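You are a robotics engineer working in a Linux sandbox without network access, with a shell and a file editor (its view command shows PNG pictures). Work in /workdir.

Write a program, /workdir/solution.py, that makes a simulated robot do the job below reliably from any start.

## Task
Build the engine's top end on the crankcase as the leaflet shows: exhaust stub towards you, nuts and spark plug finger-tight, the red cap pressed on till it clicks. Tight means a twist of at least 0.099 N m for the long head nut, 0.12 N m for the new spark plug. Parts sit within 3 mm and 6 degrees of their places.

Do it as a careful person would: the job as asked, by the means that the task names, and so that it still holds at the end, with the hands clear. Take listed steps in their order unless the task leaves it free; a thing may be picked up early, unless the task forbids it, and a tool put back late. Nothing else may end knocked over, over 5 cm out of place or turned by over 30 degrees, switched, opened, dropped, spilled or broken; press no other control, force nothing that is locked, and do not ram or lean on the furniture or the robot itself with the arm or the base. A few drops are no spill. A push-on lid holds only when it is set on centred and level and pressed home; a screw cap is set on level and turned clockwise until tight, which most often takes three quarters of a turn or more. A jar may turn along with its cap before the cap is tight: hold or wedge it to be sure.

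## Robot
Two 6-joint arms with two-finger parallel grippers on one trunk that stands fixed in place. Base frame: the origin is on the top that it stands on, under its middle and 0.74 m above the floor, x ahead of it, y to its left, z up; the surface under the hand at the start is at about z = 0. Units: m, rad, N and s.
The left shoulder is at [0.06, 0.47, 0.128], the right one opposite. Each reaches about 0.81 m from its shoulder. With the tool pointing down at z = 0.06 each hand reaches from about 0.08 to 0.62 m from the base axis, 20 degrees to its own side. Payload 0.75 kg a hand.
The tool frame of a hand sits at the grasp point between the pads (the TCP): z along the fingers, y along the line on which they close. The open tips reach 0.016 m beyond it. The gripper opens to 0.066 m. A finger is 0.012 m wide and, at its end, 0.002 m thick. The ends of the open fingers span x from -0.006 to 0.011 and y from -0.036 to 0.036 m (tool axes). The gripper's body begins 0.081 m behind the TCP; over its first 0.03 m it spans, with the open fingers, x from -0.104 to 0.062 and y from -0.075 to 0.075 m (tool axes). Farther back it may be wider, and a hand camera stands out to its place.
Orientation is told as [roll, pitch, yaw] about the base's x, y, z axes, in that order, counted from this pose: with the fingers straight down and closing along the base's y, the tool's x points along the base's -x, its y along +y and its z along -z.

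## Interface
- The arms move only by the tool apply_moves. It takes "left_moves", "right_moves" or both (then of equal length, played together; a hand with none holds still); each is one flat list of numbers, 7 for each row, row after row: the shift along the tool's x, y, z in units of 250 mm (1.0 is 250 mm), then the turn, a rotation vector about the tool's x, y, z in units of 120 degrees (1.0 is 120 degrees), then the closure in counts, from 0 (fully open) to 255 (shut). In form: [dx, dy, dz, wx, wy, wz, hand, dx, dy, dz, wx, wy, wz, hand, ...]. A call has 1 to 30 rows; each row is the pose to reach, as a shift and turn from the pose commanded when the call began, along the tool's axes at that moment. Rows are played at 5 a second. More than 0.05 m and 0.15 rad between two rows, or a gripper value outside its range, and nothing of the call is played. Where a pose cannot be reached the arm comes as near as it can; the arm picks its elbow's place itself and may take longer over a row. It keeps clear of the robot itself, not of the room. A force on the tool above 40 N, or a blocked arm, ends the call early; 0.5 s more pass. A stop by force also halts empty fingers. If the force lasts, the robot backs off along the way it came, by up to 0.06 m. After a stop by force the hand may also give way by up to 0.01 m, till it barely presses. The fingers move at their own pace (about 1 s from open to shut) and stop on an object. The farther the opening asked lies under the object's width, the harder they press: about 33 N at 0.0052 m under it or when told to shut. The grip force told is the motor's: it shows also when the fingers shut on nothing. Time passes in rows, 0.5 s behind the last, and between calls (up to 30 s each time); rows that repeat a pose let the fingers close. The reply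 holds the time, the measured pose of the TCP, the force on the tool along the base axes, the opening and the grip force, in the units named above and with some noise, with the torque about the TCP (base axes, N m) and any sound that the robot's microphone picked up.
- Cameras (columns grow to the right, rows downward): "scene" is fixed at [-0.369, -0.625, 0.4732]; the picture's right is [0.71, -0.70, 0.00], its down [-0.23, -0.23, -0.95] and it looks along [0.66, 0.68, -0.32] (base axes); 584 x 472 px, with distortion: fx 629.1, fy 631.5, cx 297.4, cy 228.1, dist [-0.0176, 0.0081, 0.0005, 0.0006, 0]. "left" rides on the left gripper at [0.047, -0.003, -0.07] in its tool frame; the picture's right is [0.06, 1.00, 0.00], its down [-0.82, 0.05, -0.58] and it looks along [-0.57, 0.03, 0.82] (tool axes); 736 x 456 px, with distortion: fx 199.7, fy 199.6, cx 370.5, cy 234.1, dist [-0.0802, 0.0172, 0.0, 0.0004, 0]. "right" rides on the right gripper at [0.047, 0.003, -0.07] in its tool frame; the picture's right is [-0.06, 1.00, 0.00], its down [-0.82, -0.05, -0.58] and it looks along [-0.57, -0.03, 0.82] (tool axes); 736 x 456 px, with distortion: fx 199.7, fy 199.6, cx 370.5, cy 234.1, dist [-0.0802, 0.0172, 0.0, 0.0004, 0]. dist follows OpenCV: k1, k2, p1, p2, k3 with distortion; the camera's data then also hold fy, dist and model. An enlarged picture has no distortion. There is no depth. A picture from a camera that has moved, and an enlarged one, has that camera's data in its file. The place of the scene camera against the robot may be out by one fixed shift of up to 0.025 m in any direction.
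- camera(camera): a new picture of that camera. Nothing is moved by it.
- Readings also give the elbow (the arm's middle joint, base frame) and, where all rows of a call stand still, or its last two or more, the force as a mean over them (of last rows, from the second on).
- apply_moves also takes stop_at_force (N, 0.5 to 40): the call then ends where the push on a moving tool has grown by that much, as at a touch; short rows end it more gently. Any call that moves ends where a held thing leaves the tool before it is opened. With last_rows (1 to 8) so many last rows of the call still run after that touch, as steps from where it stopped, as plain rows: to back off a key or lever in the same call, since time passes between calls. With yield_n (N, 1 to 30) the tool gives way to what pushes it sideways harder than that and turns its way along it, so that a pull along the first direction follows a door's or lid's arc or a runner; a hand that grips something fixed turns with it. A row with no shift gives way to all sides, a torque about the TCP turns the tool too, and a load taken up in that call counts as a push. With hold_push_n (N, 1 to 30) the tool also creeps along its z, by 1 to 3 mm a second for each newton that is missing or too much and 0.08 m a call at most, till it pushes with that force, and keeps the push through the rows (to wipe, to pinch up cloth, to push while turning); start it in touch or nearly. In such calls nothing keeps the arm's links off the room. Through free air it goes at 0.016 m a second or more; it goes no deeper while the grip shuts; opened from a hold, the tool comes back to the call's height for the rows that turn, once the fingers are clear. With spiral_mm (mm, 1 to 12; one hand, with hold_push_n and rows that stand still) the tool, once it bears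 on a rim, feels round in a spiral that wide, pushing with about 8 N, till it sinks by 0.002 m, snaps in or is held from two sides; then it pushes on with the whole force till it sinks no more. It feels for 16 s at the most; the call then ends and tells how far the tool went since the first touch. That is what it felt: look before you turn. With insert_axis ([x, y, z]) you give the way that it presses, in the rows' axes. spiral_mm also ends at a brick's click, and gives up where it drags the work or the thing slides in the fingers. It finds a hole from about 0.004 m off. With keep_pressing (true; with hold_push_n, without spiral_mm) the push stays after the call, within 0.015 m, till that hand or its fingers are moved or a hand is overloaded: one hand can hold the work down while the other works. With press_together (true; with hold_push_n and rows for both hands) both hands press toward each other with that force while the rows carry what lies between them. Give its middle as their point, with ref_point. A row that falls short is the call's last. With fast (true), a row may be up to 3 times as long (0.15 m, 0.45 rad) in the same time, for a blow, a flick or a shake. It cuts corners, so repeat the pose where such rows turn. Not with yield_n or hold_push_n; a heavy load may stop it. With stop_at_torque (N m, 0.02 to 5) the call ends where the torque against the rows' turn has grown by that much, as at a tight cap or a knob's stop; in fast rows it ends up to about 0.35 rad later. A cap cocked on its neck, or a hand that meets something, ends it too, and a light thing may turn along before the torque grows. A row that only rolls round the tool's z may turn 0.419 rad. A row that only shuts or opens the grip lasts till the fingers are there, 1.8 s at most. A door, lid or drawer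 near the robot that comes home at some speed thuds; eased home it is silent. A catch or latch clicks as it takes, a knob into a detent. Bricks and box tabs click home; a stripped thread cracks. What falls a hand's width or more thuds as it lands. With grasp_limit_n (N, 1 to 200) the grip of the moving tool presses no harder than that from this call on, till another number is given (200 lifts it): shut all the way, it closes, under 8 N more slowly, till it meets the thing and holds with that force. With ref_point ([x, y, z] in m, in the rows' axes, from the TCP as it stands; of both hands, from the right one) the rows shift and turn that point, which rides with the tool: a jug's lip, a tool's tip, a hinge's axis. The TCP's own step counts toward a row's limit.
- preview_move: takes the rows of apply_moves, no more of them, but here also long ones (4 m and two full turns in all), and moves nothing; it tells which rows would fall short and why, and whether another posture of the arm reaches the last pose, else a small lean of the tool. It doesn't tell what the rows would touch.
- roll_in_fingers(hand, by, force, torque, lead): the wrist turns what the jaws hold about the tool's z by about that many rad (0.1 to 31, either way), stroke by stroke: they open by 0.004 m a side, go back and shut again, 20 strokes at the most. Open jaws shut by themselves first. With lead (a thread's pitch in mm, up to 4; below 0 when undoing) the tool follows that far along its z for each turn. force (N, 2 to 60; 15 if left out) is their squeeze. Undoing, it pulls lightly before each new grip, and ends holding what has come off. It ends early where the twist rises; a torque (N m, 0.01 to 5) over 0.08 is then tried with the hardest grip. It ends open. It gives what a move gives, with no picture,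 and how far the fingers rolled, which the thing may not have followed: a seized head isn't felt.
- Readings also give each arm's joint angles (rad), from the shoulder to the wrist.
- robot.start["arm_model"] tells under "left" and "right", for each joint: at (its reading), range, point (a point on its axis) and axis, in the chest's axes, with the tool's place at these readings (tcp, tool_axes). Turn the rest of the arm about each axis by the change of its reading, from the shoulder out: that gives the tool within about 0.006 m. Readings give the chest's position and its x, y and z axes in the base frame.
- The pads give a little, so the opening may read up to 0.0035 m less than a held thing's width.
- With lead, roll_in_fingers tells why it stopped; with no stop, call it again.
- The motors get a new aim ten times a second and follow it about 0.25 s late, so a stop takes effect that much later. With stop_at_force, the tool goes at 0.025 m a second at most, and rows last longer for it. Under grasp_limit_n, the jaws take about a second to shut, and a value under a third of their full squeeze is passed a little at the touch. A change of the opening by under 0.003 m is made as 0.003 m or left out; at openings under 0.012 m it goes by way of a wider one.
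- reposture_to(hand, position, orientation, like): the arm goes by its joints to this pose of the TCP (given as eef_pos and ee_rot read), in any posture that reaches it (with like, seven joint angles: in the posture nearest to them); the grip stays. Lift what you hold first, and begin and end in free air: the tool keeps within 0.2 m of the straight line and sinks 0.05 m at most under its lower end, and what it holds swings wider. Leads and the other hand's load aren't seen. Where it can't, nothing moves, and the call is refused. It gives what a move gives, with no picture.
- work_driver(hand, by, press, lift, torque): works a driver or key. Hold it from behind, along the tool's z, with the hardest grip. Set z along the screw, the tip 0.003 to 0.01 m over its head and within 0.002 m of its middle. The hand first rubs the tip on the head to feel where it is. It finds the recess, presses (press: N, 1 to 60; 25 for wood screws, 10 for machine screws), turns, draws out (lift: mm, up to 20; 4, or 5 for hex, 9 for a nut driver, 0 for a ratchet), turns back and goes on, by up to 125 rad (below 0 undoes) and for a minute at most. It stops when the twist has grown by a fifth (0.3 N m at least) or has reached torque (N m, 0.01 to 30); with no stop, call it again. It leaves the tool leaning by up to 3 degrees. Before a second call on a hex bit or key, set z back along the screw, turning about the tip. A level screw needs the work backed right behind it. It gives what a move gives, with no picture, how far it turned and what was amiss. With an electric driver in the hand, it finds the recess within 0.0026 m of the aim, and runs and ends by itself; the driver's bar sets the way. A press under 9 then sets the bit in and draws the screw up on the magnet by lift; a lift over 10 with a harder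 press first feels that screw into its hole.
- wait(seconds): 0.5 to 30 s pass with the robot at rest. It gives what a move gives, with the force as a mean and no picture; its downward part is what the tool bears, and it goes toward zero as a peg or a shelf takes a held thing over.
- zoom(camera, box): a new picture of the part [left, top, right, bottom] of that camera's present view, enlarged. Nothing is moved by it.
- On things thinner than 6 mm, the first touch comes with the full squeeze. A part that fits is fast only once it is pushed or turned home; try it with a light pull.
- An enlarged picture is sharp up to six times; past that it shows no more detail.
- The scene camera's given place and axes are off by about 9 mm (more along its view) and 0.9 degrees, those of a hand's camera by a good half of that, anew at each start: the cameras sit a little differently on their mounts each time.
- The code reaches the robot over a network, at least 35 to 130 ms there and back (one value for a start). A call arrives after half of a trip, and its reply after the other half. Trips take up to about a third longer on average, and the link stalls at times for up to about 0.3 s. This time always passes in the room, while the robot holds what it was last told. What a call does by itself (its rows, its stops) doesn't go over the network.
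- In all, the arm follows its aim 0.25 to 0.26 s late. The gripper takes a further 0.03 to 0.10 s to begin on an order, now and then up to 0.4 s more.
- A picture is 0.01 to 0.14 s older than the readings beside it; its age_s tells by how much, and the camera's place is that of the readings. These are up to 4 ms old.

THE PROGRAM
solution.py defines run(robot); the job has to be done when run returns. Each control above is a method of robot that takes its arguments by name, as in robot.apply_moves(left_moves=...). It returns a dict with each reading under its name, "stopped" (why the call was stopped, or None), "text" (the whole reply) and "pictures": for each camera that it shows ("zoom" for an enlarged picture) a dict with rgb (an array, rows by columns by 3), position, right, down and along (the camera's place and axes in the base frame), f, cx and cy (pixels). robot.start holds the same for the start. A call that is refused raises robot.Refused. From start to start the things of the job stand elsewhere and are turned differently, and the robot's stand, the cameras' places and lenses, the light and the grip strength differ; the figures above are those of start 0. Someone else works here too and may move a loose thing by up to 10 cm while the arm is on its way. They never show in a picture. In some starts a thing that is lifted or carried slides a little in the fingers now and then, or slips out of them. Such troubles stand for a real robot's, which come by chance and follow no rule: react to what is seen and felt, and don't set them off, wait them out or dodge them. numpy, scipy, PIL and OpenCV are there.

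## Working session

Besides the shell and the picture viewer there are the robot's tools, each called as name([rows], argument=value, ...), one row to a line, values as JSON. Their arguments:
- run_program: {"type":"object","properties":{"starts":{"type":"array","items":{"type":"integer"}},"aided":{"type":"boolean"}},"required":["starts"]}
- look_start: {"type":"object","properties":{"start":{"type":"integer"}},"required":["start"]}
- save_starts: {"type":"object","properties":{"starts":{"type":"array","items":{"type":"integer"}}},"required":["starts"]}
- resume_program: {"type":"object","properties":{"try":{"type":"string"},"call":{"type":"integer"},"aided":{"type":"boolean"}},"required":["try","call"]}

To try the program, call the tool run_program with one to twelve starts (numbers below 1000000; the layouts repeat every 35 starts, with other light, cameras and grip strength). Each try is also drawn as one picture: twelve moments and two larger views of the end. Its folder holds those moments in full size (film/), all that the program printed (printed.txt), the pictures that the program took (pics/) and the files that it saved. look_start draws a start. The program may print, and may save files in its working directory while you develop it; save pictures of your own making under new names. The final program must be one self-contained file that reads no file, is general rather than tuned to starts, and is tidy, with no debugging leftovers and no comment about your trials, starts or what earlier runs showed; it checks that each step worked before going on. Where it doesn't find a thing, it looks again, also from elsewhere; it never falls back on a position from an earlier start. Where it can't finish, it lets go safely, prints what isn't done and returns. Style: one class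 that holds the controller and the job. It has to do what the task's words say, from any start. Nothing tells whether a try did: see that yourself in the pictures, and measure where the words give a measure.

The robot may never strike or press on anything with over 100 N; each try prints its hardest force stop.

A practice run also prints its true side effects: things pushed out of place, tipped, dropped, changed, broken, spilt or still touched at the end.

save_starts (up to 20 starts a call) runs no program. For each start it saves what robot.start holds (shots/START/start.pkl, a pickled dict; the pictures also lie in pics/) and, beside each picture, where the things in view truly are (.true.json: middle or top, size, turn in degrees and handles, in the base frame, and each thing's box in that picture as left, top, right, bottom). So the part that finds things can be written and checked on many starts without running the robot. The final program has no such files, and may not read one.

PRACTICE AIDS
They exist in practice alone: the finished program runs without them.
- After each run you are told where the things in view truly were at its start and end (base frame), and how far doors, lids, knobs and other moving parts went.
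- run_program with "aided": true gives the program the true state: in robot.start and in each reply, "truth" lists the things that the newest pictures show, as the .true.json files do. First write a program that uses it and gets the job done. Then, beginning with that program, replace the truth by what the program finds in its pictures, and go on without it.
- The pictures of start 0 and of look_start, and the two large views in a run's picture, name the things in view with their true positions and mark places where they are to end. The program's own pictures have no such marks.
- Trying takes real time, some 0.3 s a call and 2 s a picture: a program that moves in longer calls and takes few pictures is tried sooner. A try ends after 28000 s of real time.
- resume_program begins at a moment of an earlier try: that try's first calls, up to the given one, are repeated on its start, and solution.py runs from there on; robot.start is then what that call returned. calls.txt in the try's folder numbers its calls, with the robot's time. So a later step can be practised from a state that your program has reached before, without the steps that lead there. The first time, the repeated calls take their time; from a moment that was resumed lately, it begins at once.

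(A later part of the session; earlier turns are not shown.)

```bash
cd /workdir; for r in 042_start238 043_start241; do echo $r; cut -c1-170 runs/$r/log.txt | grep -v "settled\|colour\|look washer\|studs\|found nut\|found cap\|found plug" | grep -v "False 0.[345]" | head -60; done
```

```text
042_start238
[519 p0] resumed [('left', array([ 0.267,  0.055,  0.103, -0.851,  0.054, -3.342])), ('right', array([ 0.001,  0.02 , -0.011, -0.   ,  0.004,  0.002]))]
[521 p0] ==== STEP 8 washer
[521 p0] TRY washer t 951.8 real 1 cpu 0
[521 p0] CHECKPOINT t11 call 521
[525 p1] examine washer [0.09, 0.09] True [ 0.2537 -0.1137  0.0206]
[564 p19] board 0.8 0.58 [ 0.2893 -0.1787  0.    ]
[564 p19]   found washer True 1.03 0.62 True [0.1096 0.1242 0.0081]
[564 p19]   found washer True 0.94 0.61 True [ 0.1973 -0.058   0.0081]
[564 p19]   found washer True 0.88 0.59 True [ 0.2866 -0.0588  0.0081]
[564 p19]   found washer True 0.87 0.46 True [0.1481 0.091  0.0015]
[564 p19]   found washer False 0.76 0.37 True [0.3188 0.0336 0.0015]
[564 p19]   found washer False 0.72 0.44 True [ 0.3031 -0.0255  0.008 ]
[564 p19]   found washer False 0.66 0.38 True [ 0.266  -0.0589  0.0081]
[564 p19]   found washer False 0.64 0.37 True [0.2698 0.0884 0.016 ]
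[567 p20] examine washer [0.84, 0.19, 0.85, 0.3, 0.17, 0.23, 0.16, 0.23, 0.85] True [0.1104 0.127  0.008 ]
[567 p20] plan washer ('left', 4.43, 312, array([-1.08,  0.22,  2.22, -0.83,  0.86, -0.97]), array([-0.92, -0.01,  2.05, -1.13,  0.78,  1.69]))
[579 p23] closed 0.0138 [ 0.6  0.6  0.4 -2.4  1.9 -1.1]
[593 p27] lowered [-0.1 -0.2  0. ] [1.5, -1.8, 6.5]
[599 p30] brass 1.0 1.01
[599 p30] over seat washer True -0.5
[599 p30] ==== STEP 9 washer
[599 p30] TRY washer t 1052.3 real 113 cpu 17
[599 p30] CHECKPOINT t12 call 599
[602 p31] examine washer [0.47, 0.12, 0.6, 0.19, 0.18, 0.13, 0.17, 0.24, 0.6] True [ 0.1972 -0.0577  0.008 ]
[602 p31] plan washer None
[602 p31] plan washer None
[602 p31] plan washer None
[602 p31] plan washer None
[602 p31] plan washer None
[602 p31] plan washer None
[602 p31] plan washer None
[602 p31] plan washer None
[602 p31] plan washer None
[602 p31] plan washer None
[602 p31] plan washer None
[602 p31] plan washer None
[602 p31] plan washer None
[602 p31] TROUBLE no arm gets at the washer 
[606 p31] TRY washer t 1066.5 real 126 cpu 20
[606 p31] CHECKPOINT t13 call 606
[608 p32] examine washer [0.26, 0.15, 0.62, 0.22, 0.15, 0.12, 0.11, 0.13, 0.62] True [ 0.2864 -0.0584  0.008 ]
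[608 p32] plan washer ('right', 7.95, 264, array([0.88, 0.32, 2.04, 0.96, 0.48, 1.65]), array([ 0.83,  0.19,  1.78,  1.11,  0.89, -1.61]))
[627 p35] closed 0.0 [-1.2 -1.5  2.4 -0.5 -5.7 17.5]
[628 p35] TROUBLE the fingers missed the washer 
[632 p35] TRY washer t 1093.7 real 148 cpu 21
[632 p35] CHECKPOINT t14 call 632
[636 p36] examine washer [0.78, 0.78, 0.24, 0.23, 0.25, 0.18, 0.24, 0.22, 0.78] True [0.1472 0.0938 0.0015]
[636 p36] plan washer ('left', 10.3, 768, array([-1.37,  0.3 ,  1.91,  0.02,  0.9 ,  2.09]), array([-1.17,  0.65,  0.73,  0.02,  1.73,  0.44]))
[636 p36] plan washer ('left', 11.18, 1344, array([-1.37,  0.3 ,  1.91,  0.02,  0.9 ,  2.09]), array([-1.47,  0.55,  1.48,  0.02,  1.08,  0.93]))
[636 p36] plan washer ('right', 10.42, 768, array([ 1.43,  0.53,  1.52,  0.02,  1.11, -2.5 ]), array([ 1.12,  0.58,  0.86,  0.02,  1.72, -0.45]))
[636 p36] plan washer ('left', 10.32, 1344, array([-1.37,  0.3 ,  1.91,  0.02,  0.9 ,  2.09]), array([-1.48,  0.75,  1.11,  0.02,  1.24,  1.18]))
[636 p36] plan washer ('right', 9.23, 768, array([ 1.41,  0.37,  1.81,  0.02,  0.99, -2.25]), array([ 1.12,  0.58,  0.86,  0.02,  1.72, -0.45]))
[636 p36] plan washer ('left', 10.11, 1344, array([-1.37,  0.3 ,  1.91,  0.02,  0.9 ,  2.09]), array([-0.87,  0.6 ,  1.4 ,  0.02,  1.11, -1.35]))
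[636 p36] plan washer ('left', 9.96, 744, array([-0.87,  0.6 ,  1.4 ,  0.02,  1.11, -1.35]), array([-1.17,  0.65,  0.73,  0.02,  1.73,  0.44]))
[636 p36] plan washer ('right', 11.06, 1344, array([ 1.4 ,  0.91,  0.81,  0.02,  1.43, -1.47]), array([1.49, 0.21, 2.06, 0.02, 0.89, 0.18]))
[636 p36] plan washer ('right', 9.17, 744, array([1.49, 0.21, 2.06, 0.02, 0.89, 0.18]), array([ 1.12,  0.58,  0.86,  0.02,  1.72, -0.45]))
[636 p36] plan washer ('left', 10.67, 1344, array([-1.37,  0.3 ,  1.91,  0.02,  0.9 ,  2.09]), array([-0.89,  0.86,  0.91,  0.02,  1.34, -1.9 ]))
[636 p36] plan washer ('left', 10.52, 744, array([-0.89,  0.86,  0.91,  0.02,  1.34, -1.9 ]), array([-1.17,  0.65,  0.73,  0.02,  1.73,  0.44]))
[636 p36] plan washer ('left', 10.15, 1344, array([-1.37,  0.3 ,  1.91,  0.02,  0.9 ,  2.09]), array([-1.29,  0.15,  2.14,  0.02,  0.82,  0.86]))
[636 p36] plan washer ('left', 9.99, 744, array([-1.29,  0.15,  2.14,  0.02,  0.82,  0.86]), array([-1.17,  0.65,  0.73,  0.02,  1.73,  0.44]))
043_start241
[536 p0] resumed [('left', array([ 1.353, -1.065,  0.966, -0.57 ,  0.249,  1.332])), ('right', array([ 1.35 ,  1.043, -0.84 , -0.857, -0.063, -1.468]))]
[538 p0] ==== STEP 8 washer
[538 p0] TRY washer t 910.8 real 1 cpu 0
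[538 p0] CHECKPOINT t11 call 538
[540 p1] examine washer [0.08, 0.09] True [ 0.3261 -0.1664  0.0204]
[579 p19] board 0.81 0.52 [ 0.3547 -0.2304  0.    ]
[579 p19]   found washer True 1.07 0.76 True [ 0.5065 -0.0527  0.0015]
[579 p19]   found washer True 0.98 0.6 True [0.2533 0.1067 0.0026]
[579 p19]   found washer True 0.89 0.59 True [ 0.3507 -0.0668  0.0081]
[579 p19]   found washer True 0.89 0.57 True [ 0.3506 -0.0269  0.0081]
[579 p19]   found washer False 0.88 0.62 True [0.3506 0.0046 0.008 ]
[579 p19]   found washer False 0.87 0.59 True [ 0.3506 -0.0116  0.0081]
[579 p19]   found washer False 0.86 0.52 True [ 0.3504 -0.0403  0.0081]
[579 p19]   found washer False 0.83 0.65 True [0.3042 0.0363 0.0103]
[579 p19]   found washer False 0.69 0.38 True [0.308  0.0426 0.0159]
[581 p20] examine washer [0.76, 0.76, 0.22, 0.26, 0.33, 0.3, 0.3, 0.19, 0.76] True [ 0.5068 -0.0534  0.0015]
[581 p20] plan washer ('right', 22.14, 768, array([ 0.8 ,  0.87,  0.93, -0.16,  1.11, -2.53]), array([1.08, 0.38, 1.21, 0.17, 1.35, 2.39]))
[581 p20] plan washer ('right', 32.46, 1440, array([ 0.8 ,  0.87,  0.93, -0.16,  1.11, -2.53]), array([1.37, 0.48, 1.64, 0.22, 0.83, 2.3 ]))
[581 p20] plan washer ('left', 9.22, 768, array([-1.42,  0.48,  1.61, -0.03,  1.04, -1.94]), array([-1.16,  0.59,  0.84, -0.03,  1.69,  0.43]))
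[581 p20] plan washer ('right', 35.21, 1464, array([ 0.8 ,  0.87,  0.93, -0.16,  1.11, -2.53]), array([0.9 , 0.99, 0.7 , 0.1 , 1.21, 2.72]))
[581 p20] plan washer ('left', 10.25, 744, array([-0.83,  0.92,  0.8 , -0.03,  1.41, -2.13]), array([-1.16,  0.59,  0.84, -0.03,  1.69,  0.43]))
[581 p20] plan washer ('right', 32.43, 1440, array([ 0.8 ,  0.87,  0.93, -0.16,  1.11, -2.53]), array([1.29, 0.34, 1.87, 0.32, 0.88, 1.63]))
[581 p20] plan washer ('right', 9.21, 768, array([ 1.42,  0.37,  1.79, -0.01,  0.97,  1.97]), array([ 1.17,  0.59,  0.84, -0.01,  1.7 , -0.39]))
[581 p20] plan washer ('right', 32.84, 1464, array([ 0.8 ,  0.87,  0.93, -0.16,  1.11, -2.53]), array([1.4 , 0.86, 0.95, 0.25, 1.38, 1.36]))
[581 p20] plan washer ('left', 9.22, 768, array([-1.45,  0.32,  1.89, -0.03,  0.92, -1.7 ]), array([-1.16,  0.59,  0.84, -0.03,  1.69,  0.43]))
[581 p20] plan washer ('right', 32.91, 1464, array([ 0.8 ,  0.87,  0.93, -0.16,  1.11, -2.53]), array([ 1.43,  0.65,  1.33, -0.14,  0.91, -2.67]))
[581 p20] plan washer ('left', 9.2, 768, array([-1.32,  0.35,  1.83, -0.03,  0.95,  0.53]), array([-1.16,  0.59,  0.84, -0.03,  1.69,  0.43]))
[581 p20] plan washer ('left', 49.59, 1464, array([-0.93,  0.96,  0.87,  0.31,  0.76,  2.57]), array([-0.99,  0.43,  1.88,  0.84,  0.51,  1.73]))
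[581 p20] plan washer ('left', 9.26, 744, array([-0.81,  0.63,  1.34, -0.03,  1.15, -1.58]), array([-1.16,  0.59,  0.84, -0.03,  1.69,  0.43]))
[581 p20] plan washer ('right', 32.37, 1440, array([ 0.8 ,  0.87,  0.93, -0.16,  1.11, -2.53]), array([1.35, 0.25, 2.03, 0.3 , 0.94, 1.17]))
[581 p20] plan washer ('right', 9.22, 744, array([ 1.52,  0.22,  2.05, -0.01,  0.87,  0.23]), array([ 1.17,  0.59,  0.84, -0.01,  1.7 , -0.39]))
[581 p20] plan washer ('right', 32.35, 1440, array([ 0.8 ,  0.87,  0.93, -0.16,  1.11, -2.53]), array([ 1.38,  0.4 ,  1.79, -0.07,  1.21, -0.15]))
[581 p20] plan washer ('right', 9.21, 744, array([ 1.35,  0.24,  2.01, -0.01,  0.88, -0.2 ]), array([ 1.17,  0.59,  0.84, -0.01,  1.7 , -0.39]))
[581 p20] plan washer ('right', 33.1, 1464, array([ 0.8 ,  0.87,  0.93, -0.16,  1.11, -2.53]), array([1.49, 0.87, 0.92, 0.15, 1.13, 2.5 ]))
[581 p20] plan washer ('left', 9.26, 744, array([-1.5 ,  0.16,  2.13, -0.03,  0.84, -0.18]), array([-1.16,  0.59,  0.84, -0.03,  1.69,  0.43]))
[581 p20] plan washer ('right', 33.43, 1464, array([ 0.8 ,  0.87,  0.93, -0.16,  1.11, -2.53]), array([1.4 , 0.87, 0.92, 0.11, 1.1 , 2.69]))
[581 p20] plan washer ('left', 9.25, 744, array([-1.32,  0.19,  2.09, -0.03,  0.85, -0.01]), array([-1.16,  0.59,  0.84, -0.03,  1.69,  0.43]))
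[581 p20] plan washer ('right', 47.62, 1464, array([ 0.81,  0.66,  1.45, -0.38,  0.46, -2.56]), array([ 1.31,  1.05,  0.68, -0.52,  1.  , -2.15]))
[581 p20] plan washer ('left', 9.2, 744, array([-0.86,  0.36,  1.82, -0.03,  0.95, -0.32]), array([-1.16,  0.59,  0.84, -0.03,  1.69,  0.43]))
[581 p20] plan washer ('left', 49.37, 1464, array([-0.93,  0.96,  0.87,  0.31,  0.76,  2.57]), array([-1.  ,  0.34,  2.03,  0.91,  0.63,  1.41]))
[581 p20] plan washer ('left', 9.2, 744, array([-0.75,  0.47,  1.64, -0.03,  1.03, -1.  ]), array([-1.16,  0.59,  0.84, -0.03,  1.69,  0.43]))
[581 p20] plan washer ('right', 32.88, 1428, array([ 0.82,  0.91,  0.84, -0.22,  1.2 , -2.24]), array([1.4 , 0.86, 0.94, 0.25, 1.38, 1.36]))
[581 p20] plan washer ('right', 32.39, 1416, array([ 0.8 ,  0.87,  0.93, -0.16,  1.11, -2.53]), array([1.35, 0.21, 2.09, 0.33, 0.85, 1.4 ]))
[581 p20] plan washer ('right', 33.14, 1428, array([ 0.82,  0.91,  0.84, -0.22,  1.2 , -2.24]), array([1.49, 0.87, 0.92, 0.15, 1.13, 2.5 ]))
[592 p23] closed 0.0137 [-0.5  0.3  0.7 -2.7 -4.7 -0.1]
[608 p27] lowered [ 0.4 -0.4  0.4] [9.3, 14.5, 10.9]
[614 p30] brass 1.0 0.75
[614 p30] over seat washer True 0.4
[614 p30] ==== STEP 9 washer
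[614 p30] TRY washer t 1029.3 real 146 cpu 34
[614 p30] CHECKPOINT t12 call 614
[617 p31] examine washer [0.77, 0.78, 0.31, 0.23, 0.28, 0.25, 0.24, 0.27, 0.78] True [0.2531 0.1069 0.0015]
[617 p31] plan washer ('left', 22.5, 816, array([-1.  ,  0.25,  2.03, -0.26,  0.64, -2.39]), array([-1.05,  0.71,  0.67, -0.16,  1.52, -2.62]))
[617 p31] plan washer ('left', 11.49, 1320, array([-1.07,  0.36,  1.82, -0.03,  0.95, -2.37]), array([-1.42,  0.48,  1.61, -0.03,  1.04, -1.94]))
[617 p31] plan washer ('right', 8.64, 768, array([ 1.45,  0.61,  1.38, -0.01,  1.14,  0.94]), array([ 1.01,  0.48,  1.03, -0.01,  1.62, -0.54]))
[617 p31] plan washer ('left', 12.52, 1320, array([-1.07,  0.36,  1.82, -0.03,  0.95, -2.37]), array([-0.83,  0.92,  0.8 , -0.03,  1.41, -2.13]))
[617 p31] plan washer ('right', 21.26, 840, array([0.9 , 0.99, 0.7 , 0.1 , 1.21, 2.72]), array([0.94, 0.28, 1.37, 0.15, 1.28, 2.5 ]))
[617 p31] plan washer ('left', 11.66, 1320, array([-1.07,  0.36,  1.82, -0.03,  0.95, -2.37]), array([-1.45,  0.75,  1.12, -0.03,  1.25, -0.65]))
[617 p31] plan washer ('right', 8.62, 768, array([ 1.42,  0.37,  1.79, -0.01,  0.97,  1.97]), array([ 1.01,  0.48,  1.03, -0.01,  1.62, -0.54]))
[617 p31] plan washer ('left', 11.48, 1320, array([-1.07,  0.36,  1.82, -0.03,  0.95, -2.37]), array([-1.45,  0.32,  1.89, -0.03,  0.92, -1.7 ]))
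```

```bash
cd /workdir && cut -c1-150 runs/042_start238/log.txt | grep -v "settled\|colour\|plan washer (\|plan washer None\|studs\|found nut\|found cap\|found plug\|CHECKP" | grep -v "False 0.[345]" | tail -n +33 | head -90; grep -n -i "stop" runs/042_start238/calls.txt | head -30; cat src/b_shapes.py | sed -n 95,190p
```

```text
[613 p34] look washer [0.71] [ 0.1  0.2  0.  87.6  0.6  3.3]
[626 p35] look washer [0.31] [ 0.3 -0.1  0.  -2.3  1.2 -7.8]
[627 p35] closed 0.0 [-1.2 -1.5  2.4 -0.5 -5.7 17.5]
[628 p35] TROUBLE the fingers missed the washer 
[632 p35] TRY washer t 1093.7 real 148 cpu 21
[636 p36] examine washer [0.78, 0.78, 0.24, 0.23, 0.25, 0.18, 0.24, 0.22, 0.78] True [0.1472 0.0938 0.0015]
[640 p37] look washer [0.77] [ 0.  -1.5 -0.4  0.   0.   0. ]
[642 p38] look washer [0.85] [-0.1  0.4  0.1  0.   0.   0. ]
[647 p38]   pressed 3 [ 0.4 -0.8  2.3] [0.0, -1.7, 11.2] 
[648 p39] look washer [0.8] [-0.3 -0.1  0.2  0.   0.   0. ]
[649 p39] closed 0.0148 [-0.9 -0.5  0.1  8.2 -3.  -0.1]
[652 p40] look washer [0.86, 0.74, 0.76, 0.1] [  0.5   0.   -0.  -19.7  -0.1  -0. ]
[657 p42] look washer [0.88, 0.74, 0.82, 0.7] [ 0.1  0.   0.  -8.4 -0.1  0. ]
[666 p43] lowered [ 0.7 -0.2 -3.5] [7.1, -15.0, 1.3]
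[667 p44] look washer [0.8, 0.71, 0.76, 0.26] [ 0.1 -0.   0.2  6.1  0.6 -0. ]
[672 p46] look washer [0.88, 0.8, 0.71] [ 0.1 -0.2 -0.9 14.3  2.3  0. ]
[672 p46] brass 1.0 0.78
[672 p46] over seat washer True 0.1
[672 p46] ==== STEP 10 washer
[672 p46] TRY washer t 1172.4 real 253 cpu 54
[675 p47] examine washer [0.81, 0.81, 0.29, 0.29, 0.17, 0.25, 0.2, 0.22, 0.81] True [0.3171 0.0359 0.0015]
[678 p48] look washer [0.87] [-0.3 -0.9 -0.1  0.   0.   0. ]
[680 p49] look washer [0.82] [ 0.5 -0.9  0.1  0.   0.   0. ]
[692 p50] look washer [0.8] [ 0.3 -0.1 -0.1  0.   0.   0. ]
[693 p50] closed 0.0 [-3.3 -1.7  1.5 17.7  2.   0.5]
[694 p50] TROUBLE the fingers missed the washer 
[698 p50] TRY washer t 1237.9 real 338 cpu 94
[702 p51] examine washer [0.33, 0.1, 0.72, 0.16, 0.09, 0.07, 0.11, 0.17, 0.72] True [ 0.3004 -0.0258  0.008 ]
[705 p52] look washer [0.73] [-0.1 -0.4  0.   0.  -4.6  4.8]
[707 p53] look washer [0.75] [ 0.2  0.1 -0.  -0.9 48.   0.8]
[720 p54] look washer [0.42] [  0.3   0.5  -0.   -0.7  16.  -11.4]
[721 p54] closed 0.0 [-0.4  0.5  2.4 -4.1 14.4  8.8]
[722 p54] TROUBLE the fingers missed the washer 
[726 p54] TRY washer t 1293.8 real 394 cpu 112
[729 p55] examine washer [0.61, 0.16, 0.63, 0.21, 0.13, 0.14, 0.21, 0.25, 0.63] True [ 0.1979 -0.0581  0.008 ]
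[729 p55] TROUBLE no arm gets at the washer 
[733 p55] TRY washer t 1304.6 real 404 cpu 115
[735 p56] examine washer [0.53, 0.11, 0.62, 0.14, 0.09, 0.06, 0.12, 0.14, 0.62] True [ 0.2662 -0.0587  0.008 ]
[738 p57] look washer [0.6] [-0.6  2.1  0.  45.1  0.4 -5. ]
[740 p58] look washer [0.7] [-0.   0.4  0.  90.6 -0.6 13.4]
[753 p59] look washer [0.32] [-0.2 -0.   0.   1.3  0.6 -4.6]
[754 p59] closed 0.0 [-0.4 -1.5  2.   1.7 -0.7 10. ]
[755 p59] TROUBLE the fingers missed the washer 
[759 p59] TRY washer t 1343.9 real 444 cpu 127
[762 p60] examine washer [0.03, 0.08] True [0.2721 0.0912 0.016 ]
[800 p78] board 0.77 0.44 [ 0.2885 -0.1784  0.    ]
[800 p78]   found washer True 0.99 0.76 True [0.2872 0.1006 0.0081]
[800 p78]   found washer True 0.84 0.64 True [ 0.3916 -0.1095  0.0081]
[800 p78]   found washer False 0.76 0.41 True [0.3128 0.0473 0.0015]
[800 p78]   found washer False 0.75 0.46 True [ 0.268  -0.0588  0.0081]
[800 p78]   found washer False 0.74 0.54 True [ 0.3019 -0.0244  0.008 ]
[800 p78]   found washer False 0.73 0.53 True [ 0.1975 -0.0586  0.0083]
[800 p78]   found washer False 0.73 0.45 True [ 0.2896 -0.0586  0.0081]
[800 p78]   found washer False 0.71 0.51 True [ 0.2687 -0.0584  0.008 ]
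[803 p79] examine washer [0.28, 0.11, 0.72, 0.18, 0.15, 0.08, 0.1, 0.14, 0.72] True [0.2873 0.0993 0.008 ]
[806 p80] look washer [0.17] [  1.8   1.4  -0.  109.2  -0.   16.6]
[806 p80] TROUBLE the washer is no longer where it was 
[810 p80] TRY washer t 1431.5 real 542 cpu 153
[813 p81] examine washer [0.19, 0.09, 0.32, 0.13, 0.1, 0.03, 0.09, 0.12, 0.75] True [ 0.3887 -0.1083  0.008 ]
[813 p81] TROUBLE no arm gets at the washer 
[817 p81] TRY washer t 1445.9 real 556 cpu 156
[821 p82] examine washer [0.83, 0.83, 0.28, 0.28, 0.23, 0.25, 0.24, 0.21, 0.83] True [0.3109 0.0478 0.0015]
[824 p83] look washer [0.81] [-0.4 -0.4 -0.2  0.   0.   0. ]
[826 p84] look washer [0.85] [-0.   0.  -0.2  0.   0.   0. ]
[838 p85] look washer [0.84] [-0.2 -0.4 -0.1  0.   0.   0. ]
[839 p85] closed 0.0 [ -1.3   2.    4.5 -17.9   7.7  -3.6]
[840 p85] TROUBLE the fingers missed the washer 
[844 p85] TRY washer t 1509.0 real 638 cpu 198
[847 p86] examine washer [0.65, 0.12, 0.55, 0.24, 0.19, 0.05, 0.14, 0.21, 0.65] True [0.287  0.0988 0.008 ]
[850 p87] look washer [0.59] [  0.2  -0.3   0.  -58.9  -0.9  12. ]
[852 p88] look washer [0.51] [ -0.   -0.6   0.  -55.2  -0.7   3.2]
[865 p89] look washer [0.39] [ -0.    0.2   0.    4.8  -1.1 -12. ]
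[866 p89] closed 0.0 [  1.2   2.    3.3  -6.3   2.5 -25.2]
[867 p89] TROUBLE the fingers missed the washer 
[867 p89] Traceback (most recent call last):
  File "/workdir/res.py", line 11, in resume
    b.note('==== STEP',k,kind);b.persist(b.do_step,step)
                               ~~~~~~~~~^^^^^^^^^^^^^^^^
  File "/workdir/core.py", line 2314, in persist
    return action(*arguments)
  File "/workdir/full.py", line 12, in do_step
    super().do_step(step)
    ~~~~~~~~~~~~~~~^^^^^^
  File "/workdir/core.py", line 2339, in do_step
    self.make_fast(self.put_on(step) if step.part is None else None, step)
                   ~~~~~~~~~~~^^^^^^
  File "/workdir/core.py", line 2002, in put_on
    hand, goal = self.fetch(step.kind, goals, fitting.tilts, fitting.entry + 3 * MM - height)
                 ~~~~~~~~~~^^^^^^^^^^^^^^^^^^^^^^^^^^^^^^^^^^^^^^^^^^^^^^^^^^^^^^^^^^^^^^^^^^
  File "/workdir/core.py", line 1896, in fetch
        + [rim(circle(r, *at), z) for at in STUDS for r, z in ((1.8, STUD_TOP), (2.9, STUD_TOP - 1.2))]),
    "studs": shape(
        [prism(circle(3, *at), STUD_TOP - 36, STUD_TOP - 1.2) for at in STUDS],
        [flanks(3, STUD_TOP - 36, STUD_TOP - 15, *at, spacing=2) for at in STUDS]
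        + [flanks(2.85, STUD_TOP - 14, STUD_TOP - 2, *at) for at in STUDS]
        + [rim(circle(r, *at), z) for at in STUDS for r, z in ((1.8, STUD_TOP), (2.9, STUD_TOP - 1.2))]),
    "board": shape(
        [prism(oblong(102, 86), 0, 9), prism(circle(13, 76.5, 44), 9, 26)]
        + [prism(circle(6, *at), 9, 19) for at in PEGS] + [prism(circle(2.6, *at), 19, 24) for at in PEGS]
        + [prism(circle(2.6, x, y), 9, 19) for x in (-81, 21) for _, y in PEGS],
        [rim(oblong(102, 86), 9)[::3], rim(circle(13, 76.5, 44), 26), rim(circle(7.5, 76.5, 44), 25)]
        + [rim(circle(2.6, x, y), 19)[::3] for x in (-81, 21) for _, y in PEGS]),
    "leaflet": shape([np.array([(x, y, z) for z in range(0, 261, 52) for x in (z * 150 / 260 - 97, 97)
                                for y in range(-213, 214, 71)])],
                     [rim(oblong(95, 210), 0)[::3]], normals=np.r_[FACE_NORMALS, [unit([-260, 0, 150])]]),
    "mast": shape([prism(circle(55), 0, 55), prism(circle(40), 55, 110), prism(circle(27), 110, 900)]),
    "arm base": shape([prism(circle(114), 0, 150), prism(circle(95), 150, 185)]),
    "holder": shape([prism(oblong(41, 18), 0, 6)] + [prism(oblong(41, 3, 0, 0, y), 6, 15) for y in (-15, 15)],
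                    [rim(oblong(41, 3, 0, 0, y), 15) for y in (-15, 15)]),
    "base gasket": gasket_shape(),
    "head gasket": gasket_shape(),
    "barrel": shape(
        [prism(oblong(38, 38, 10), 0, 66.5), prism(oblong(41, 41, 10), 10, 60), *bands(24, 66.5, 70)]
        + [prism(oblong(16, y, 0, -55, 0), 38 - z, 38 + z) for y, z in ((12.5, 4), (9, 9), (4, 12.5))],
        [rim(oblong(38, 38, 10), 70), rim(circle(24), 70), rim(circle(20.5), 67)]
        + [rim(circle(5.1 if at in DOWEL_STUDS else 3.6, *at), 70) for at in STUDS]
        + [line([-44, 0, 38], [-70, 0, 38], r, 1.0) for r in (13.5, -13.5)]),
    "head": shape(
        [prism(oblong(42, 42, 10), 0, 12), prism(oblong(42, 15), 12, 30), prism(oblong(16, 41), 12, 17)]
        + [prism(circle(8.5, *at), 12, 18.5) for at in STUDS],
        [rim(oblong(42, 42, 10), 12), rim(circle(15.5), 30), rim(circle(8.3), 30)]
        + [rim(circle(r, *at), 18.5) for at in STUDS for r in (3.6, 8.5)]
        + [line([17 * s, y + d, 30], [42 * s, y + d, 30], spacing=4) for s in (-1, 1)
           for y in range(-14, 15, 7) for d in (-1.1, 1.1)]),
    "dowel": shape([prism(circle(5), 0.8, 13.2)],
                   [rim(circle(5), 0.8), rim(circle(5), 13.2), rim(circle(3.4), 14), rim(circle(3.4), 0), flanks(5, 1, 13)]),
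    "washer": shape([prism(circle(8), 0, 3)], [rim(circle(8), 0), rim(circle(8), 3), rim(circle(3.5), 3), flanks(8, 0, 3)]),
    "nut": shape([prism(hexagon(13), 0, 24)], [hexagon_edges(13, 0, 24), rim(circle(3.2), 0), rim(circle(3.2), 24)]),
    "plug": shape(
        [prism(circle(6.8), 0, 13.5), prism(circle(9.3), 13.5, 22), prism(hexagon(20.4, 30), 22, 30), prism(circle(5.5), 30, 61),
         prism(circle(3), 61, 68.2)],
        [flanks(6.8, 2, 13), flanks(9.3, 14, 21), rim(circle(9.3), 13.5), hexagon_edges(20.4, 22, 30, 30), flanks(5.5, 31, 61),
         rim(circle(5.5), 61), flanks(3, 61, 68), rim(circle(3), 68.2), rim(circle(2.2), 69)]),
    "cap": shape([prism(circle(10), 0, 38), np.r_[prism(circle(9.5), 38, 38), prism(circle(6.5), 50, 50)]],
                 [flanks(9.8, 0, 38, spacing=1.5), rim(circle(10), 0), rim(circle(6.5), 50),
                  flanks(8.7, 40, 43), flanks(7.2, 46, 49)]),
}


GASKETS = ("base gasket", "head gasket")
# The large things: the height and the heights' range of the edges to seek from above, and the turns that look alike there.
LARGE = {"crankcase": (8, 0, 2), "leaflet": (0, 0, 2), "board": (9, 0, 2), "barrel": (70, 3, 4), "head": (21, 10, 2),
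         "base gasket": (2, 0, 4), "head gasket": (2, 0, 4)}
# The loose things in the order in which they are sought, and how many there are.
STOCK = {"board": 1, "barrel": 1, "head": 1, "head gasket": 1, "base gasket": 1, "cap": 1, "plug": 1, "washer": 4, "nut": 4,
         "dowel": 4}
# Rings on the things that are told from others by their colour.
COLOUR_RINGS = {"base gasket": prism(circle(27), 2, 2), "head gasket": prism(circle(27), 2, 2), "washer": prism(circle(6), 3, 3),
                "dowel": prism(circle(4.2), 4, 12)}
# Where the fingers take the round things: the height on the thing, how far beyond the TCP, and the width there.
RODS = {"dowel": (10, 12, 10), "washer": (1.5, 13.5, 16), "nut": (17.5, 10, 13), "plug": (42, 10, 11), "cap": (25, 9, 20)}
HEXAGONS = {"nut": RODS["nut"], "plug": (26.5, 11, 21)}
SLANTS = (0, -15, 15, -35, 35, -45, 45, -55, 55)
SLANTS_LYING = [sign * tilt for tilt in (35, 55, 75, 90, 105, 125, 145) for sign in (1, -1)]
# How each part goes on: its turns that are alike, the fingers' slants on it, the height at which it meets the engine,
# and how far below that it surely is on.
FITTINGS = {kind: Record(alike=alike, tilts=tilts, entry=entry * MM, enough=enough * MM) for kind, alike, tilts, entry, enough in [
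    ("dowel", 24, SLANTS[:3], STUD_TOP, 4.5), ("base gasket", 4, SLANTS, STUD_TOP, 4.5),
    ("barrel", 1, (0, -10, 10, -18, 18), STUD_TOP, 4.5), ("head gasket", 4, SLANTS, STUD_TOP, 4.5),
    ("head", 2, SLANTS[:5], STUD_TOP, 4.5), ("washer", 24, SLANTS[:5], STUD_TOP, 4.5), ("nut", 12, (0, -12, 12), STUD_TOP, 3),
    ("plug", 12, SLANTS[:1], 171, 3), ("cap", 24, SLANTS, 227.5, 12)]}
# The opening and the forces with which the fingertips press a part home.
PRESSINGS = {"dowel": (6, (32, 32, 32)), "barrel": (56, (15, 28)), "head": (21, (15, 28)), "washer": (7, (6, 14)),
             "cap": (0, (22, 30, 38))}
TORQUES = {"nut": 0.099, "plug": 0.12}
# The leaflet's steps: the part, its seat in the crankcase's frame, and how far above that the fingers leave it.
STEPS = ([("dowel", (*at, DECK - 7), 39) for at in DOWEL_STUDS] + [("base gasket", (0, 0, DECK), 59), ("barrel", (0, 0, 69.5), 0)]
         + [("dowel", (*at, 132.5), 14) for at in DOWEL_STUDS] + [("head gasket", (0, 0, 139.3), 22), ("head", (0, 0, 141.3), 0)]
         + [("washer", (*at, 159.3), 7.5) for at in STUDS] + [("nut", (*at, 162.3), 6) for at in STUDS]
         + [("plug", (0, 0, 158.7), 0), ("cap", (0, 0, 197.7), 0)])


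def finger_section(back):
    """The least and the greatest x, and the y beyond the pad, of a finger so many millimetres behind its tip."""
    wedge = min(back, 60)
    return -0.5 - 0.49 * wedge, 7.5 + 0.38 * wedge, 0.1 * wedge, 2 + 0.46 * wedge


def finger_shape():
    corners = np.array([(x, y, 16 - back) for back in (0, 60, 90)
                        for x in finger_section(back)[:2] for y in finger_section(back)[2:]])
    normals = unit([(-1, 0, 0.49), (1, 0, 0.38), (0, -1, -0.1), (0, 1, 0.46), (0, 0, 1), (0, 0, -1), (1, 0, 0), (0, 1, 0)])
    return shape([corners], normals=normals)


def hand_balls():
```

```bash
cd /workdir && awk -F'[][ ]' '$2>=675 && $2<=694' runs/042_start238/log.txt | cut -c1-170 | grep -v "plan washer None" | (head -4; echo ...; tail -22); sed -n 1,3p runs/042_start238/calls.txt | cut -c1-300; grep -i "stop" runs/042_start238/calls_full.txt | grep -v stop_at | cut -c1-220 | head -20; sed -n 80,96p src/b_shapes.py; sed -n 190,250p src/b_shapes.py
```

```text
[675 p47] examine washer [0.81, 0.81, 0.29, 0.29, 0.17, 0.25, 0.2, 0.22, 0.81] True [0.3171 0.0359 0.0015]
[675 p47] colour washer [0.75 0.75] 0.53
[675 p47] plan washer ('right', 28.61, 792, array([0.86, 0.98, 0.82, 0.62, 1.49, 1.29]), array([1.05, 0.32, 1.42, 0.38, 0.9 , 2.47]))
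[675 p47] plan washer ('left', 53.52, 1392, array([-0.81,  0.66,  1.44, -0.66,  1.12, -1.22]), array([-1.49,  1.17,  0.43,  0.09,  2.11,  0.14]))
...
array([ 1.8 ,  0.33,  2.05, -0.43,  1.27, -0.57]))
[678 p48] look washer [0.87] [-0.3 -0.9 -0.1  0.   0.   0. ]
[680 p49] look washer [0.82] [ 0.5 -0.9  0.1  0.   0.   0. ]
[682 p49]   settled 2 [ 0.9 -0.7 -0.6  7.1 -3.8 -9.7]
[691 p49]   settled 8 [  0.5  -2.2  -3.1 -11.8   9.1   9.8]
[692 p50] look washer [0.8] [ 0.3 -0.1 -0.1  0.   0.   0. ]
[693 p50] closed 0.0 [-3.3 -1.7  1.5 17.7  2.   0.5]
[694 p50] TROUBLE the fingers missed the washer 
1 3.0 s apply_moves
2 5.9 s apply_moves
3 7.1 s apply_moves
520 reposture_to {'hand': 'left', 'position': [0.21699145600413317, 0.012788180167172376, 0.247032541512236], 'orientation': [-0.11154724688210116, 0.8174381383092459, 0.28672476722353585], 'like': [0.9377395501766634, 0
521 reposture_to {'hand': 'right', 'position': [0.26370824975276663, -0.4700581879048707, 0.28250093684464994], 'orientation': [0.017477809231330847, 0.006345211119002325, -0.004779447333602116], 'like': [-0.017365495534
522 apply_moves {} 954.0 ['stops so far: 4, the hardest at 40 N']
523 apply_moves {} 957.1 ['stops so far: 4, the hardest at 40 N']
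524 apply_moves {} 959.7 ['stops so far: 4, the hardest at 40 N']
526 apply_moves {} 960.8 ['stops so far: 4, the hardest at 40 N']
527 apply_moves {} 963.3 ['stops so far: 4, the hardest at 40 N']
528 apply_moves {} 965.8 ['stops so far: 4, the hardest at 40 N']
530 apply_moves {} 967.3 ['stops so far: 4, the hardest at 40 N']
532 apply_moves {} 969.0 ['stops so far: 4, the hardest at 40 N']
534 apply_moves {} 970.6 ['stops so far: 4, the hardest at 40 N']
536 apply_moves {} 972.2 ['stops so far: 4, the hardest at 40 N']
538 apply_moves {} 974.2 ['stops so far: 4, the hardest at 40 N']
540 apply_moves {} 975.6 ['stops so far: 4, the hardest at 40 N']
542 apply_moves {} 977.1 ['stops so far: 4, the hardest at 40 N']
544 apply_moves {} 978.8 ['stops so far: 4, the hardest at 40 N']
546 apply_moves {} 984.0 ['stops so far: 4, the hardest at 40 N']
547 apply_moves {} 986.2 ['stops so far: 4, the hardest at 40 N']
549 apply_moves {} 988.8 ['stops so far: 4, the hardest at 40 N']
551 apply_moves {} 991.9 ['stops so far: 4, the hardest at 40 N']
def gasket_shape():
    return shape(bands(21, 0, 2), [rim(oblong(38, 38, 10), 2), rim(circle(21), 2)] + [rim(circle(5.2, *at), 2) for at in STUDS])


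SHAPES = {
    "crankcase": shape(
        [prism(oblong(55, 77), 0, 8), prism(oblong(41, 41, 8), 8, DECK), prism(oblong(28, 48), 8, 58),
         prism(oblong(14, 58), 8, 46), prism(oblong(7, 73), 8, 40), prism(circle(20), 74, PISTON_TOP - 2.5)]
        + [prism(circle(3, *at), DECK, STUD_TOP - 1.2) for at in STUDS]
        + [prism(circle(5.5, x, y), 8, 12) for x in (-45, 45) for y in (-67, 67)],
        [rim(oblong(55, 77), 8)[::2], rim(oblong(41, 41, 8), DECK), rim(circle(20), PISTON_TOP - 2.5),
         rim(circle(17.5), PISTON_TOP)]
        + [rim(circle(5.1, *at), DECK) for at in DOWEL_STUDS]
        + [flanks(3, DECK + 10, STUD_TOP - 15, *at, spacing=4) for at in STUDS]
        + [flanks(2.85, STUD_TOP - 14, STUD_TOP - 2, *at) for at in STUDS]
        + [rim(circle(r, *at), z) for at in STUDS for r, z in ((1.8, STUD_TOP), (2.9, STUD_TOP - 1.2))]),
    "studs": shape(
def hand_balls():
    """Balls (x, y, z, radius) that cover one finger, and the rest of the hand."""
    finger = []
    for back in (0, 4, 9, 15, 22, 30, 39, 49, 60, 72, 84):
        x0, x1, y0, y1 = finger_section(back)
        finger += [(x, y, 16 - back, 0.04 * back)
                   for x, y in polygon([(x0, y0), (x1, y0), (x1, y1), (x0, y1)], 4 + back / 8)]
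    body = [(x, y, -86, 17) for x in (-10, 10) for y in range(-70, 71, 14)]
    body += [(x, y, z, 26) for x in (-100, -75) for y in (-12, 12) for z in (-116, -122)]
    body += [(48, 0, -82, 16), (32, 0, -88, 14), (-45, 0, -120, 22)] + [(0, 0, z, 48) for z in range(-130, -221, -30)]
    return np.array(finger) * MM, np.array(body) * MM


FINGER = finger_shape()
FINGER_BALLS, BODY_BALLS = hand_balls()


def thing(kind, pose, form=None, fixed=False):
    return Record(kind=kind, pose=pose, shape=form or SHAPES[kind], fixed=fixed, support=0.0, merit=0.0)


def is_upright(item):
    return item.pose[2, 2] > 0.7 or item.kind == "washer"


def is_askew(item):
    """Whether a washer leans or stands on edge, or a large thing is tilted or lies on top of something."""
    if item.kind == "washer":
        return item.pose[2, 2] < 0.99
    return item.kind in LARGE and (item.pose[2, 2] < 0.9999 or item.pose[2, 3] > 0.02)


def turned_about(pose, count):
    return [pose @ frame(axes=about_z(2 * np.pi * k / count)) for k in range(count)]


def middle_of(item):
    return carry(item.pose, item.shape.middle)


def distance_to(item, points):
    """About how far the points lie outside a thing; never more than in truth."""
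    heights = carry(inverse(item.pose), points) @ item.shape.normals.T
    return np.min([(heights - offsets).max(-1) for offsets in item.shape.offsets], 0)


def hidden_by(item, eye, points, growth=-0.3 * MM):
    """Which points the thing hides from the eye."""
    local = inverse(item.pose)
    room = item.shape.offsets + growth - carry(local, eye) @ item.shape.normals.T
    rates = ((points - eye) @ local[:3, :3].T @ item.shape.normals.T)[:, None]
    times = room / np.where(np.abs(rates) < 1e-9, 1e-9, rates)
    entry, leave = np.where(rates <= -1e-9, times, 0).max(-1), np.where(rates > -1e-9, times, 1).min(-1)
    return (entry < leave).any(-1)


def fingers_of(tool, opening):
    mirror = np.diag([1.0, -1.0, 1.0, 1.0])
    return [thing("finger", tool @ side @ frame([0, opening / 2, 0]), FINGER) for side in (np.eye(4), mirror)]
```

```bash
cd /workdir && cat src/c_arm.py; cat tr.py; cat ms.py
```

```text
class EngineBuilder:
    """The controller of the two arms and the job that they do."""

    def __init__(self, robot):
        self.robot = robot
        self.reading = robot.start
        self.troubles = (RuntimeError, ValueError, cv2.error, robot.Refused)
        self.arms = {}
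        for hand in SIDE:
            told = self.told_pose(hand)
            shot = robot.start["pictures"][hand]
            self.arms[hand] = Record(aim=told, closure=0, errors=np.zeros(len(ERROR_SPREAD)), lag=np.zeros((2, 6)),
                                     lens=self.lens_of(shot), mount=inverse(told) @ self.told_camera(shot), bench_tint=None,
                                     held=None, grip=None, width=0.0, origin=None)
        self.things = [thing("mast", frame(), fixed=True)]
        self.things += [thing("arm base", frame(shoulder_of(hand) * [1, 1, 0]), fixed=True) for hand in SIDE]
        self.engine = None
        self.wall = np.inf
        self.spares = []
        self.doubts = []
        self.trying, self.failed = [], []
        self.slipped = self.fallen = None
        self.heard = ""
        self.dice = np.random.default_rng(0)

    def note(self, *words):
        pass

    # ---- readings and the arms' own errors ----

    def told_pose(self, hand):
        axes = Rotation.from_euler("xyz", self.reading[hand + "_ee_rot"]).as_matrix() @ POINT_DOWN
        return frame(self.reading[hand + "_eef_pos"], axes)

    @staticmethod
    def told_camera(shot):
        axes = np.array([shot["right"], shot["down"], shot["along"]], float).T
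        return frame(shot["position"], Rotation.from_matrix(axes).as_matrix())

    @staticmethod
    def joint_signs(hand):
        return np.array([-SIDE[hand], 1, 1, -SIDE[hand], 1, -SIDE[hand]])

    def told_joints(self, hand):
        return np.delete(self.reading[hand + "_joint angles"], 2) * self.joint_signs(hand)

    def joint_errors(self, hand, q, errors=None):
        """What the joints truly stand off their readings: fixed offsets, and sag under the arm's weight."""
        errors = self.arms[hand].errors if errors is None else errors
        pose, elbow, wrist = linkage(hand, q)
        out = np.array([np.cos(q[0]), np.sin(q[0]), 0])
        bend = np.zeros(6)
        bend[1] = errors[12] * ((wrist - shoulder_of(hand)) @ out - 0.4) / 0.4
        bend[2] = errors[13] * ((wrist - elbow) @ out - 0.28) / 0.28
        bend[4] = errors[14] * (about_z(q[0]) @ about_y(q[1] + q[2]) @ about_z(q[3]))[:, 1] @ np.cross(UP, pose[:3, 2])
        return errors[:6] + bend

    def footing(self, hand, errors=None):
        """How the arm's base is shifted and tilted."""
        errors = self.arms[hand].errors if errors is None else errors
        return frame(shoulder_of(hand) + errors[15:18], turn([*errors[18:20], 0])) @ frame(-shoulder_of(hand))

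    def true_tool(self, hand, q, errors=None):
        return self.footing(hand, errors) @ tool_at(hand, q + self.joint_errors(hand, q, errors))

    def true_camera(self, hand, q, errors=None):
        errors = self.arms[hand].errors if errors is None else errors
        return self.true_tool(hand, q, errors) @ nudged(self.arms[hand].mount, errors[6:12])

    def tool(self, hand):
        """Where the tool truly is."""
        return self.true_tool(hand, self.told_joints(hand))

    def joints_for(self, hand, pose):
        """The joint readings at which the tool truly has this pose."""
        q = joints_at(hand, inverse(self.footing(hand)) @ pose)
        return q - self.joint_errors(hand, q - self.arms[hand].errors[:6])

    # ---- moving ----

    def order(self, control, **arguments):
        self.reading = control(**arguments)
        self.heard += str(self.reading.get("heard") or "")

    def play(self, hand, path, **options):
        """Plays joint readings as rows; tells why the arm was stopped, or None."""
        arm = self.arms[hand]
        poses = [tool_at(hand, q) for q in path]
        for first in range(0, len(poses), 30):
            rows = []
            for pose in poses[first:first + 30]:
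                step = inverse(arm.aim) @ pose
                rows += [*step[:3, 3] / 0.25, *turn_of(step[:3, :3]) / np.radians(120), arm.closure]
            self.order(self.robot.apply_moves, **{hand + "_moves": [float(v) for v in rows]}, **options)
            arm.aim = pose
            if self.reading["stopped"]:
                arm.aim = tool_at(hand, self.aim_for(hand, self.told_joints(hand), 0))
                self.note("stopped", hand, self.reading["stopped"])
                return self.reading["stopped"]
            if "out of reach" in self.reading["text"]:
                self.note("OUT OF REACH", path[-1])
                self.anchor(hand, self.aim_for(hand, self.told_joints(hand), 0))
                return "out of reach"
        return None

    def anchor(self, hand, q):
        """Sends an arm to joint readings in absolute terms, so that its commanded pose is known again."""
        pose = tool_at(hand, q)
        like = np.insert(q * self.joint_signs(hand), 2, 0.0)
        angles = Rotation.from_matrix(pose[:3, :3] @ POINT_DOWN).as_euler("xyz")
        self.order(self.robot.reposture_to, hand=hand, position=pose[:3, 3].tolist(), orientation=angles.tolist(),
                   like=like.tolist())
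        self.arms[hand].aim = pose

    def rows_along(self, hand, corners, pace=1.0):
        """Joint readings from the present aim through the corners, spaced so that each makes one row."""
        last = joints_at(hand, self.arms[hand].aim)
        rows = []
        for corner in corners:
            count = 1
            while True:
                leg = [last + (corner - last) * k / count for k in range(count + 1)]
                poses = [tool_at(hand, q) for q in leg]
                steps = np.array([step_between(a, b) for a, b in zip(poses, poses[1:])])
                excess = max(np.linalg.norm(steps[:, :3], axis=1).max() / 0.046,
                             np.linalg.norm(steps[:, 3:], axis=1).max() / 0.14,
                             np.abs(corner - last).max() / count / 0.2) / pace
                if excess <= 1:
                    break
                count = max(count + 1, int(count * excess))
            rows += leg[1:]
            last = corner
        return rows

    # ---- pictures ----

    @staticmethod
    def lens_of(shot):
        height, width = np.shape(shot["rgb"])[:2]
        return dict(fx=shot["f"], fy=shot.get("fy", shot["f"]), cx=shot["cx"], cy=shot["cy"], dist=shot.get("dist"),
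                    size=np.array([width, height]))

    def picture(self, hand, box=None):
        if box is None:
            shot = self.robot.camera(camera=hand)["pictures"][hand]
        else:
            shot = self.robot.zoom(camera=hand, box=[int(round(v)) for v in box])["pictures"]["zoom"]
        q = self.told_joints(hand)
        return Record(rgb=np.asarray(shot["rgb"], np.uint8), hand=hand, joints=q, pose=self.true_camera(hand, q),
                      fingers=fingers_of(self.tool(hand), self.opening(hand) + 4 * MM * (self.arms[hand].held is not None)),
                      **self.lens_of(shot))

    def view(self, hand, q=None):
        """What a hand's camera would see at the joint readings q, or sees now."""
        return Record(pose=self.true_camera(hand, self.told_joints(hand) if q is None else q), **self.arms[hand].lens)

    def close_up(self, hand, points, margin):
        """An enlarged picture that shows the points and a margin round them."""
        view = self.view(hand)
        pixels = project(view, np.reshape(points, (-1, 1, 3)) + margin * np.r_[view.pose[:3, :2].T, -view.pose[:3, :2].T])
        pixels = np.clip(pixels.reshape(-1, 2), 0, view.size)
        share = np.clip((np.ptp(pixels, axis=0) / view.size).max(), 1 / 6, 1)
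        corner = np.clip((pixels.min(0) + pixels.max(0)) / 2 - share * view.size / 2, 0, (1 - share) * view.size)
        return self.picture(hand, [*corner, *(corner + share * view.size)])

"""tr.py RUN word c0 c1 : truth of things whose name has word, over calls (only changes)"""
import pickle,sys,numpy as np
run,word,c0,c1=sys.argv[1],sys.argv[2],int(sys.argv[3]),int(sys.argv[4]);last=[]
for c in pickle.load(open(f'/workdir/runs/{run}/calls.pkl','rb')):
    if c0<=c['n']<=c1:
        T=[(*t['centre'],*[t[k] for k in t if k.startswith('t') and np.isscalar(t[k])]) for t in c['reply'].get('truth',[]) if word in t['name']]
        new=[t for t in T if t not in last];last+=new
        if new: print(c['n'],c['name'],c['reply'].get('t'),new)
"""ms.py cols scale RUN:ids RUN:ids ... (overlay if there; ids with r suffix = raw)"""
from dev import *
import sys
ims=[]
for a in sys.argv[3:]:
    run,ids=a.split(':')
    if '_' not in run: run=os.environ.get('R','031')+'_start'+run
    for i in ids.split(','):
        raw=i.endswith('r');i=int(i.rstrip('r'));f=f'/workdir/runs/{run}/o/%04d.jpg'%i
        ims.append(label(cv2.imread(f)[...,::-1] if os.path.exists(f) and not raw else pics(run,[i])[i].rgb,'%d%s%s'%(i,' '*18,run.split('start')[1])))
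grid(ims,int(sys.argv[1]),'/workdir/v/a.png',float(sys.argv[2]))
```

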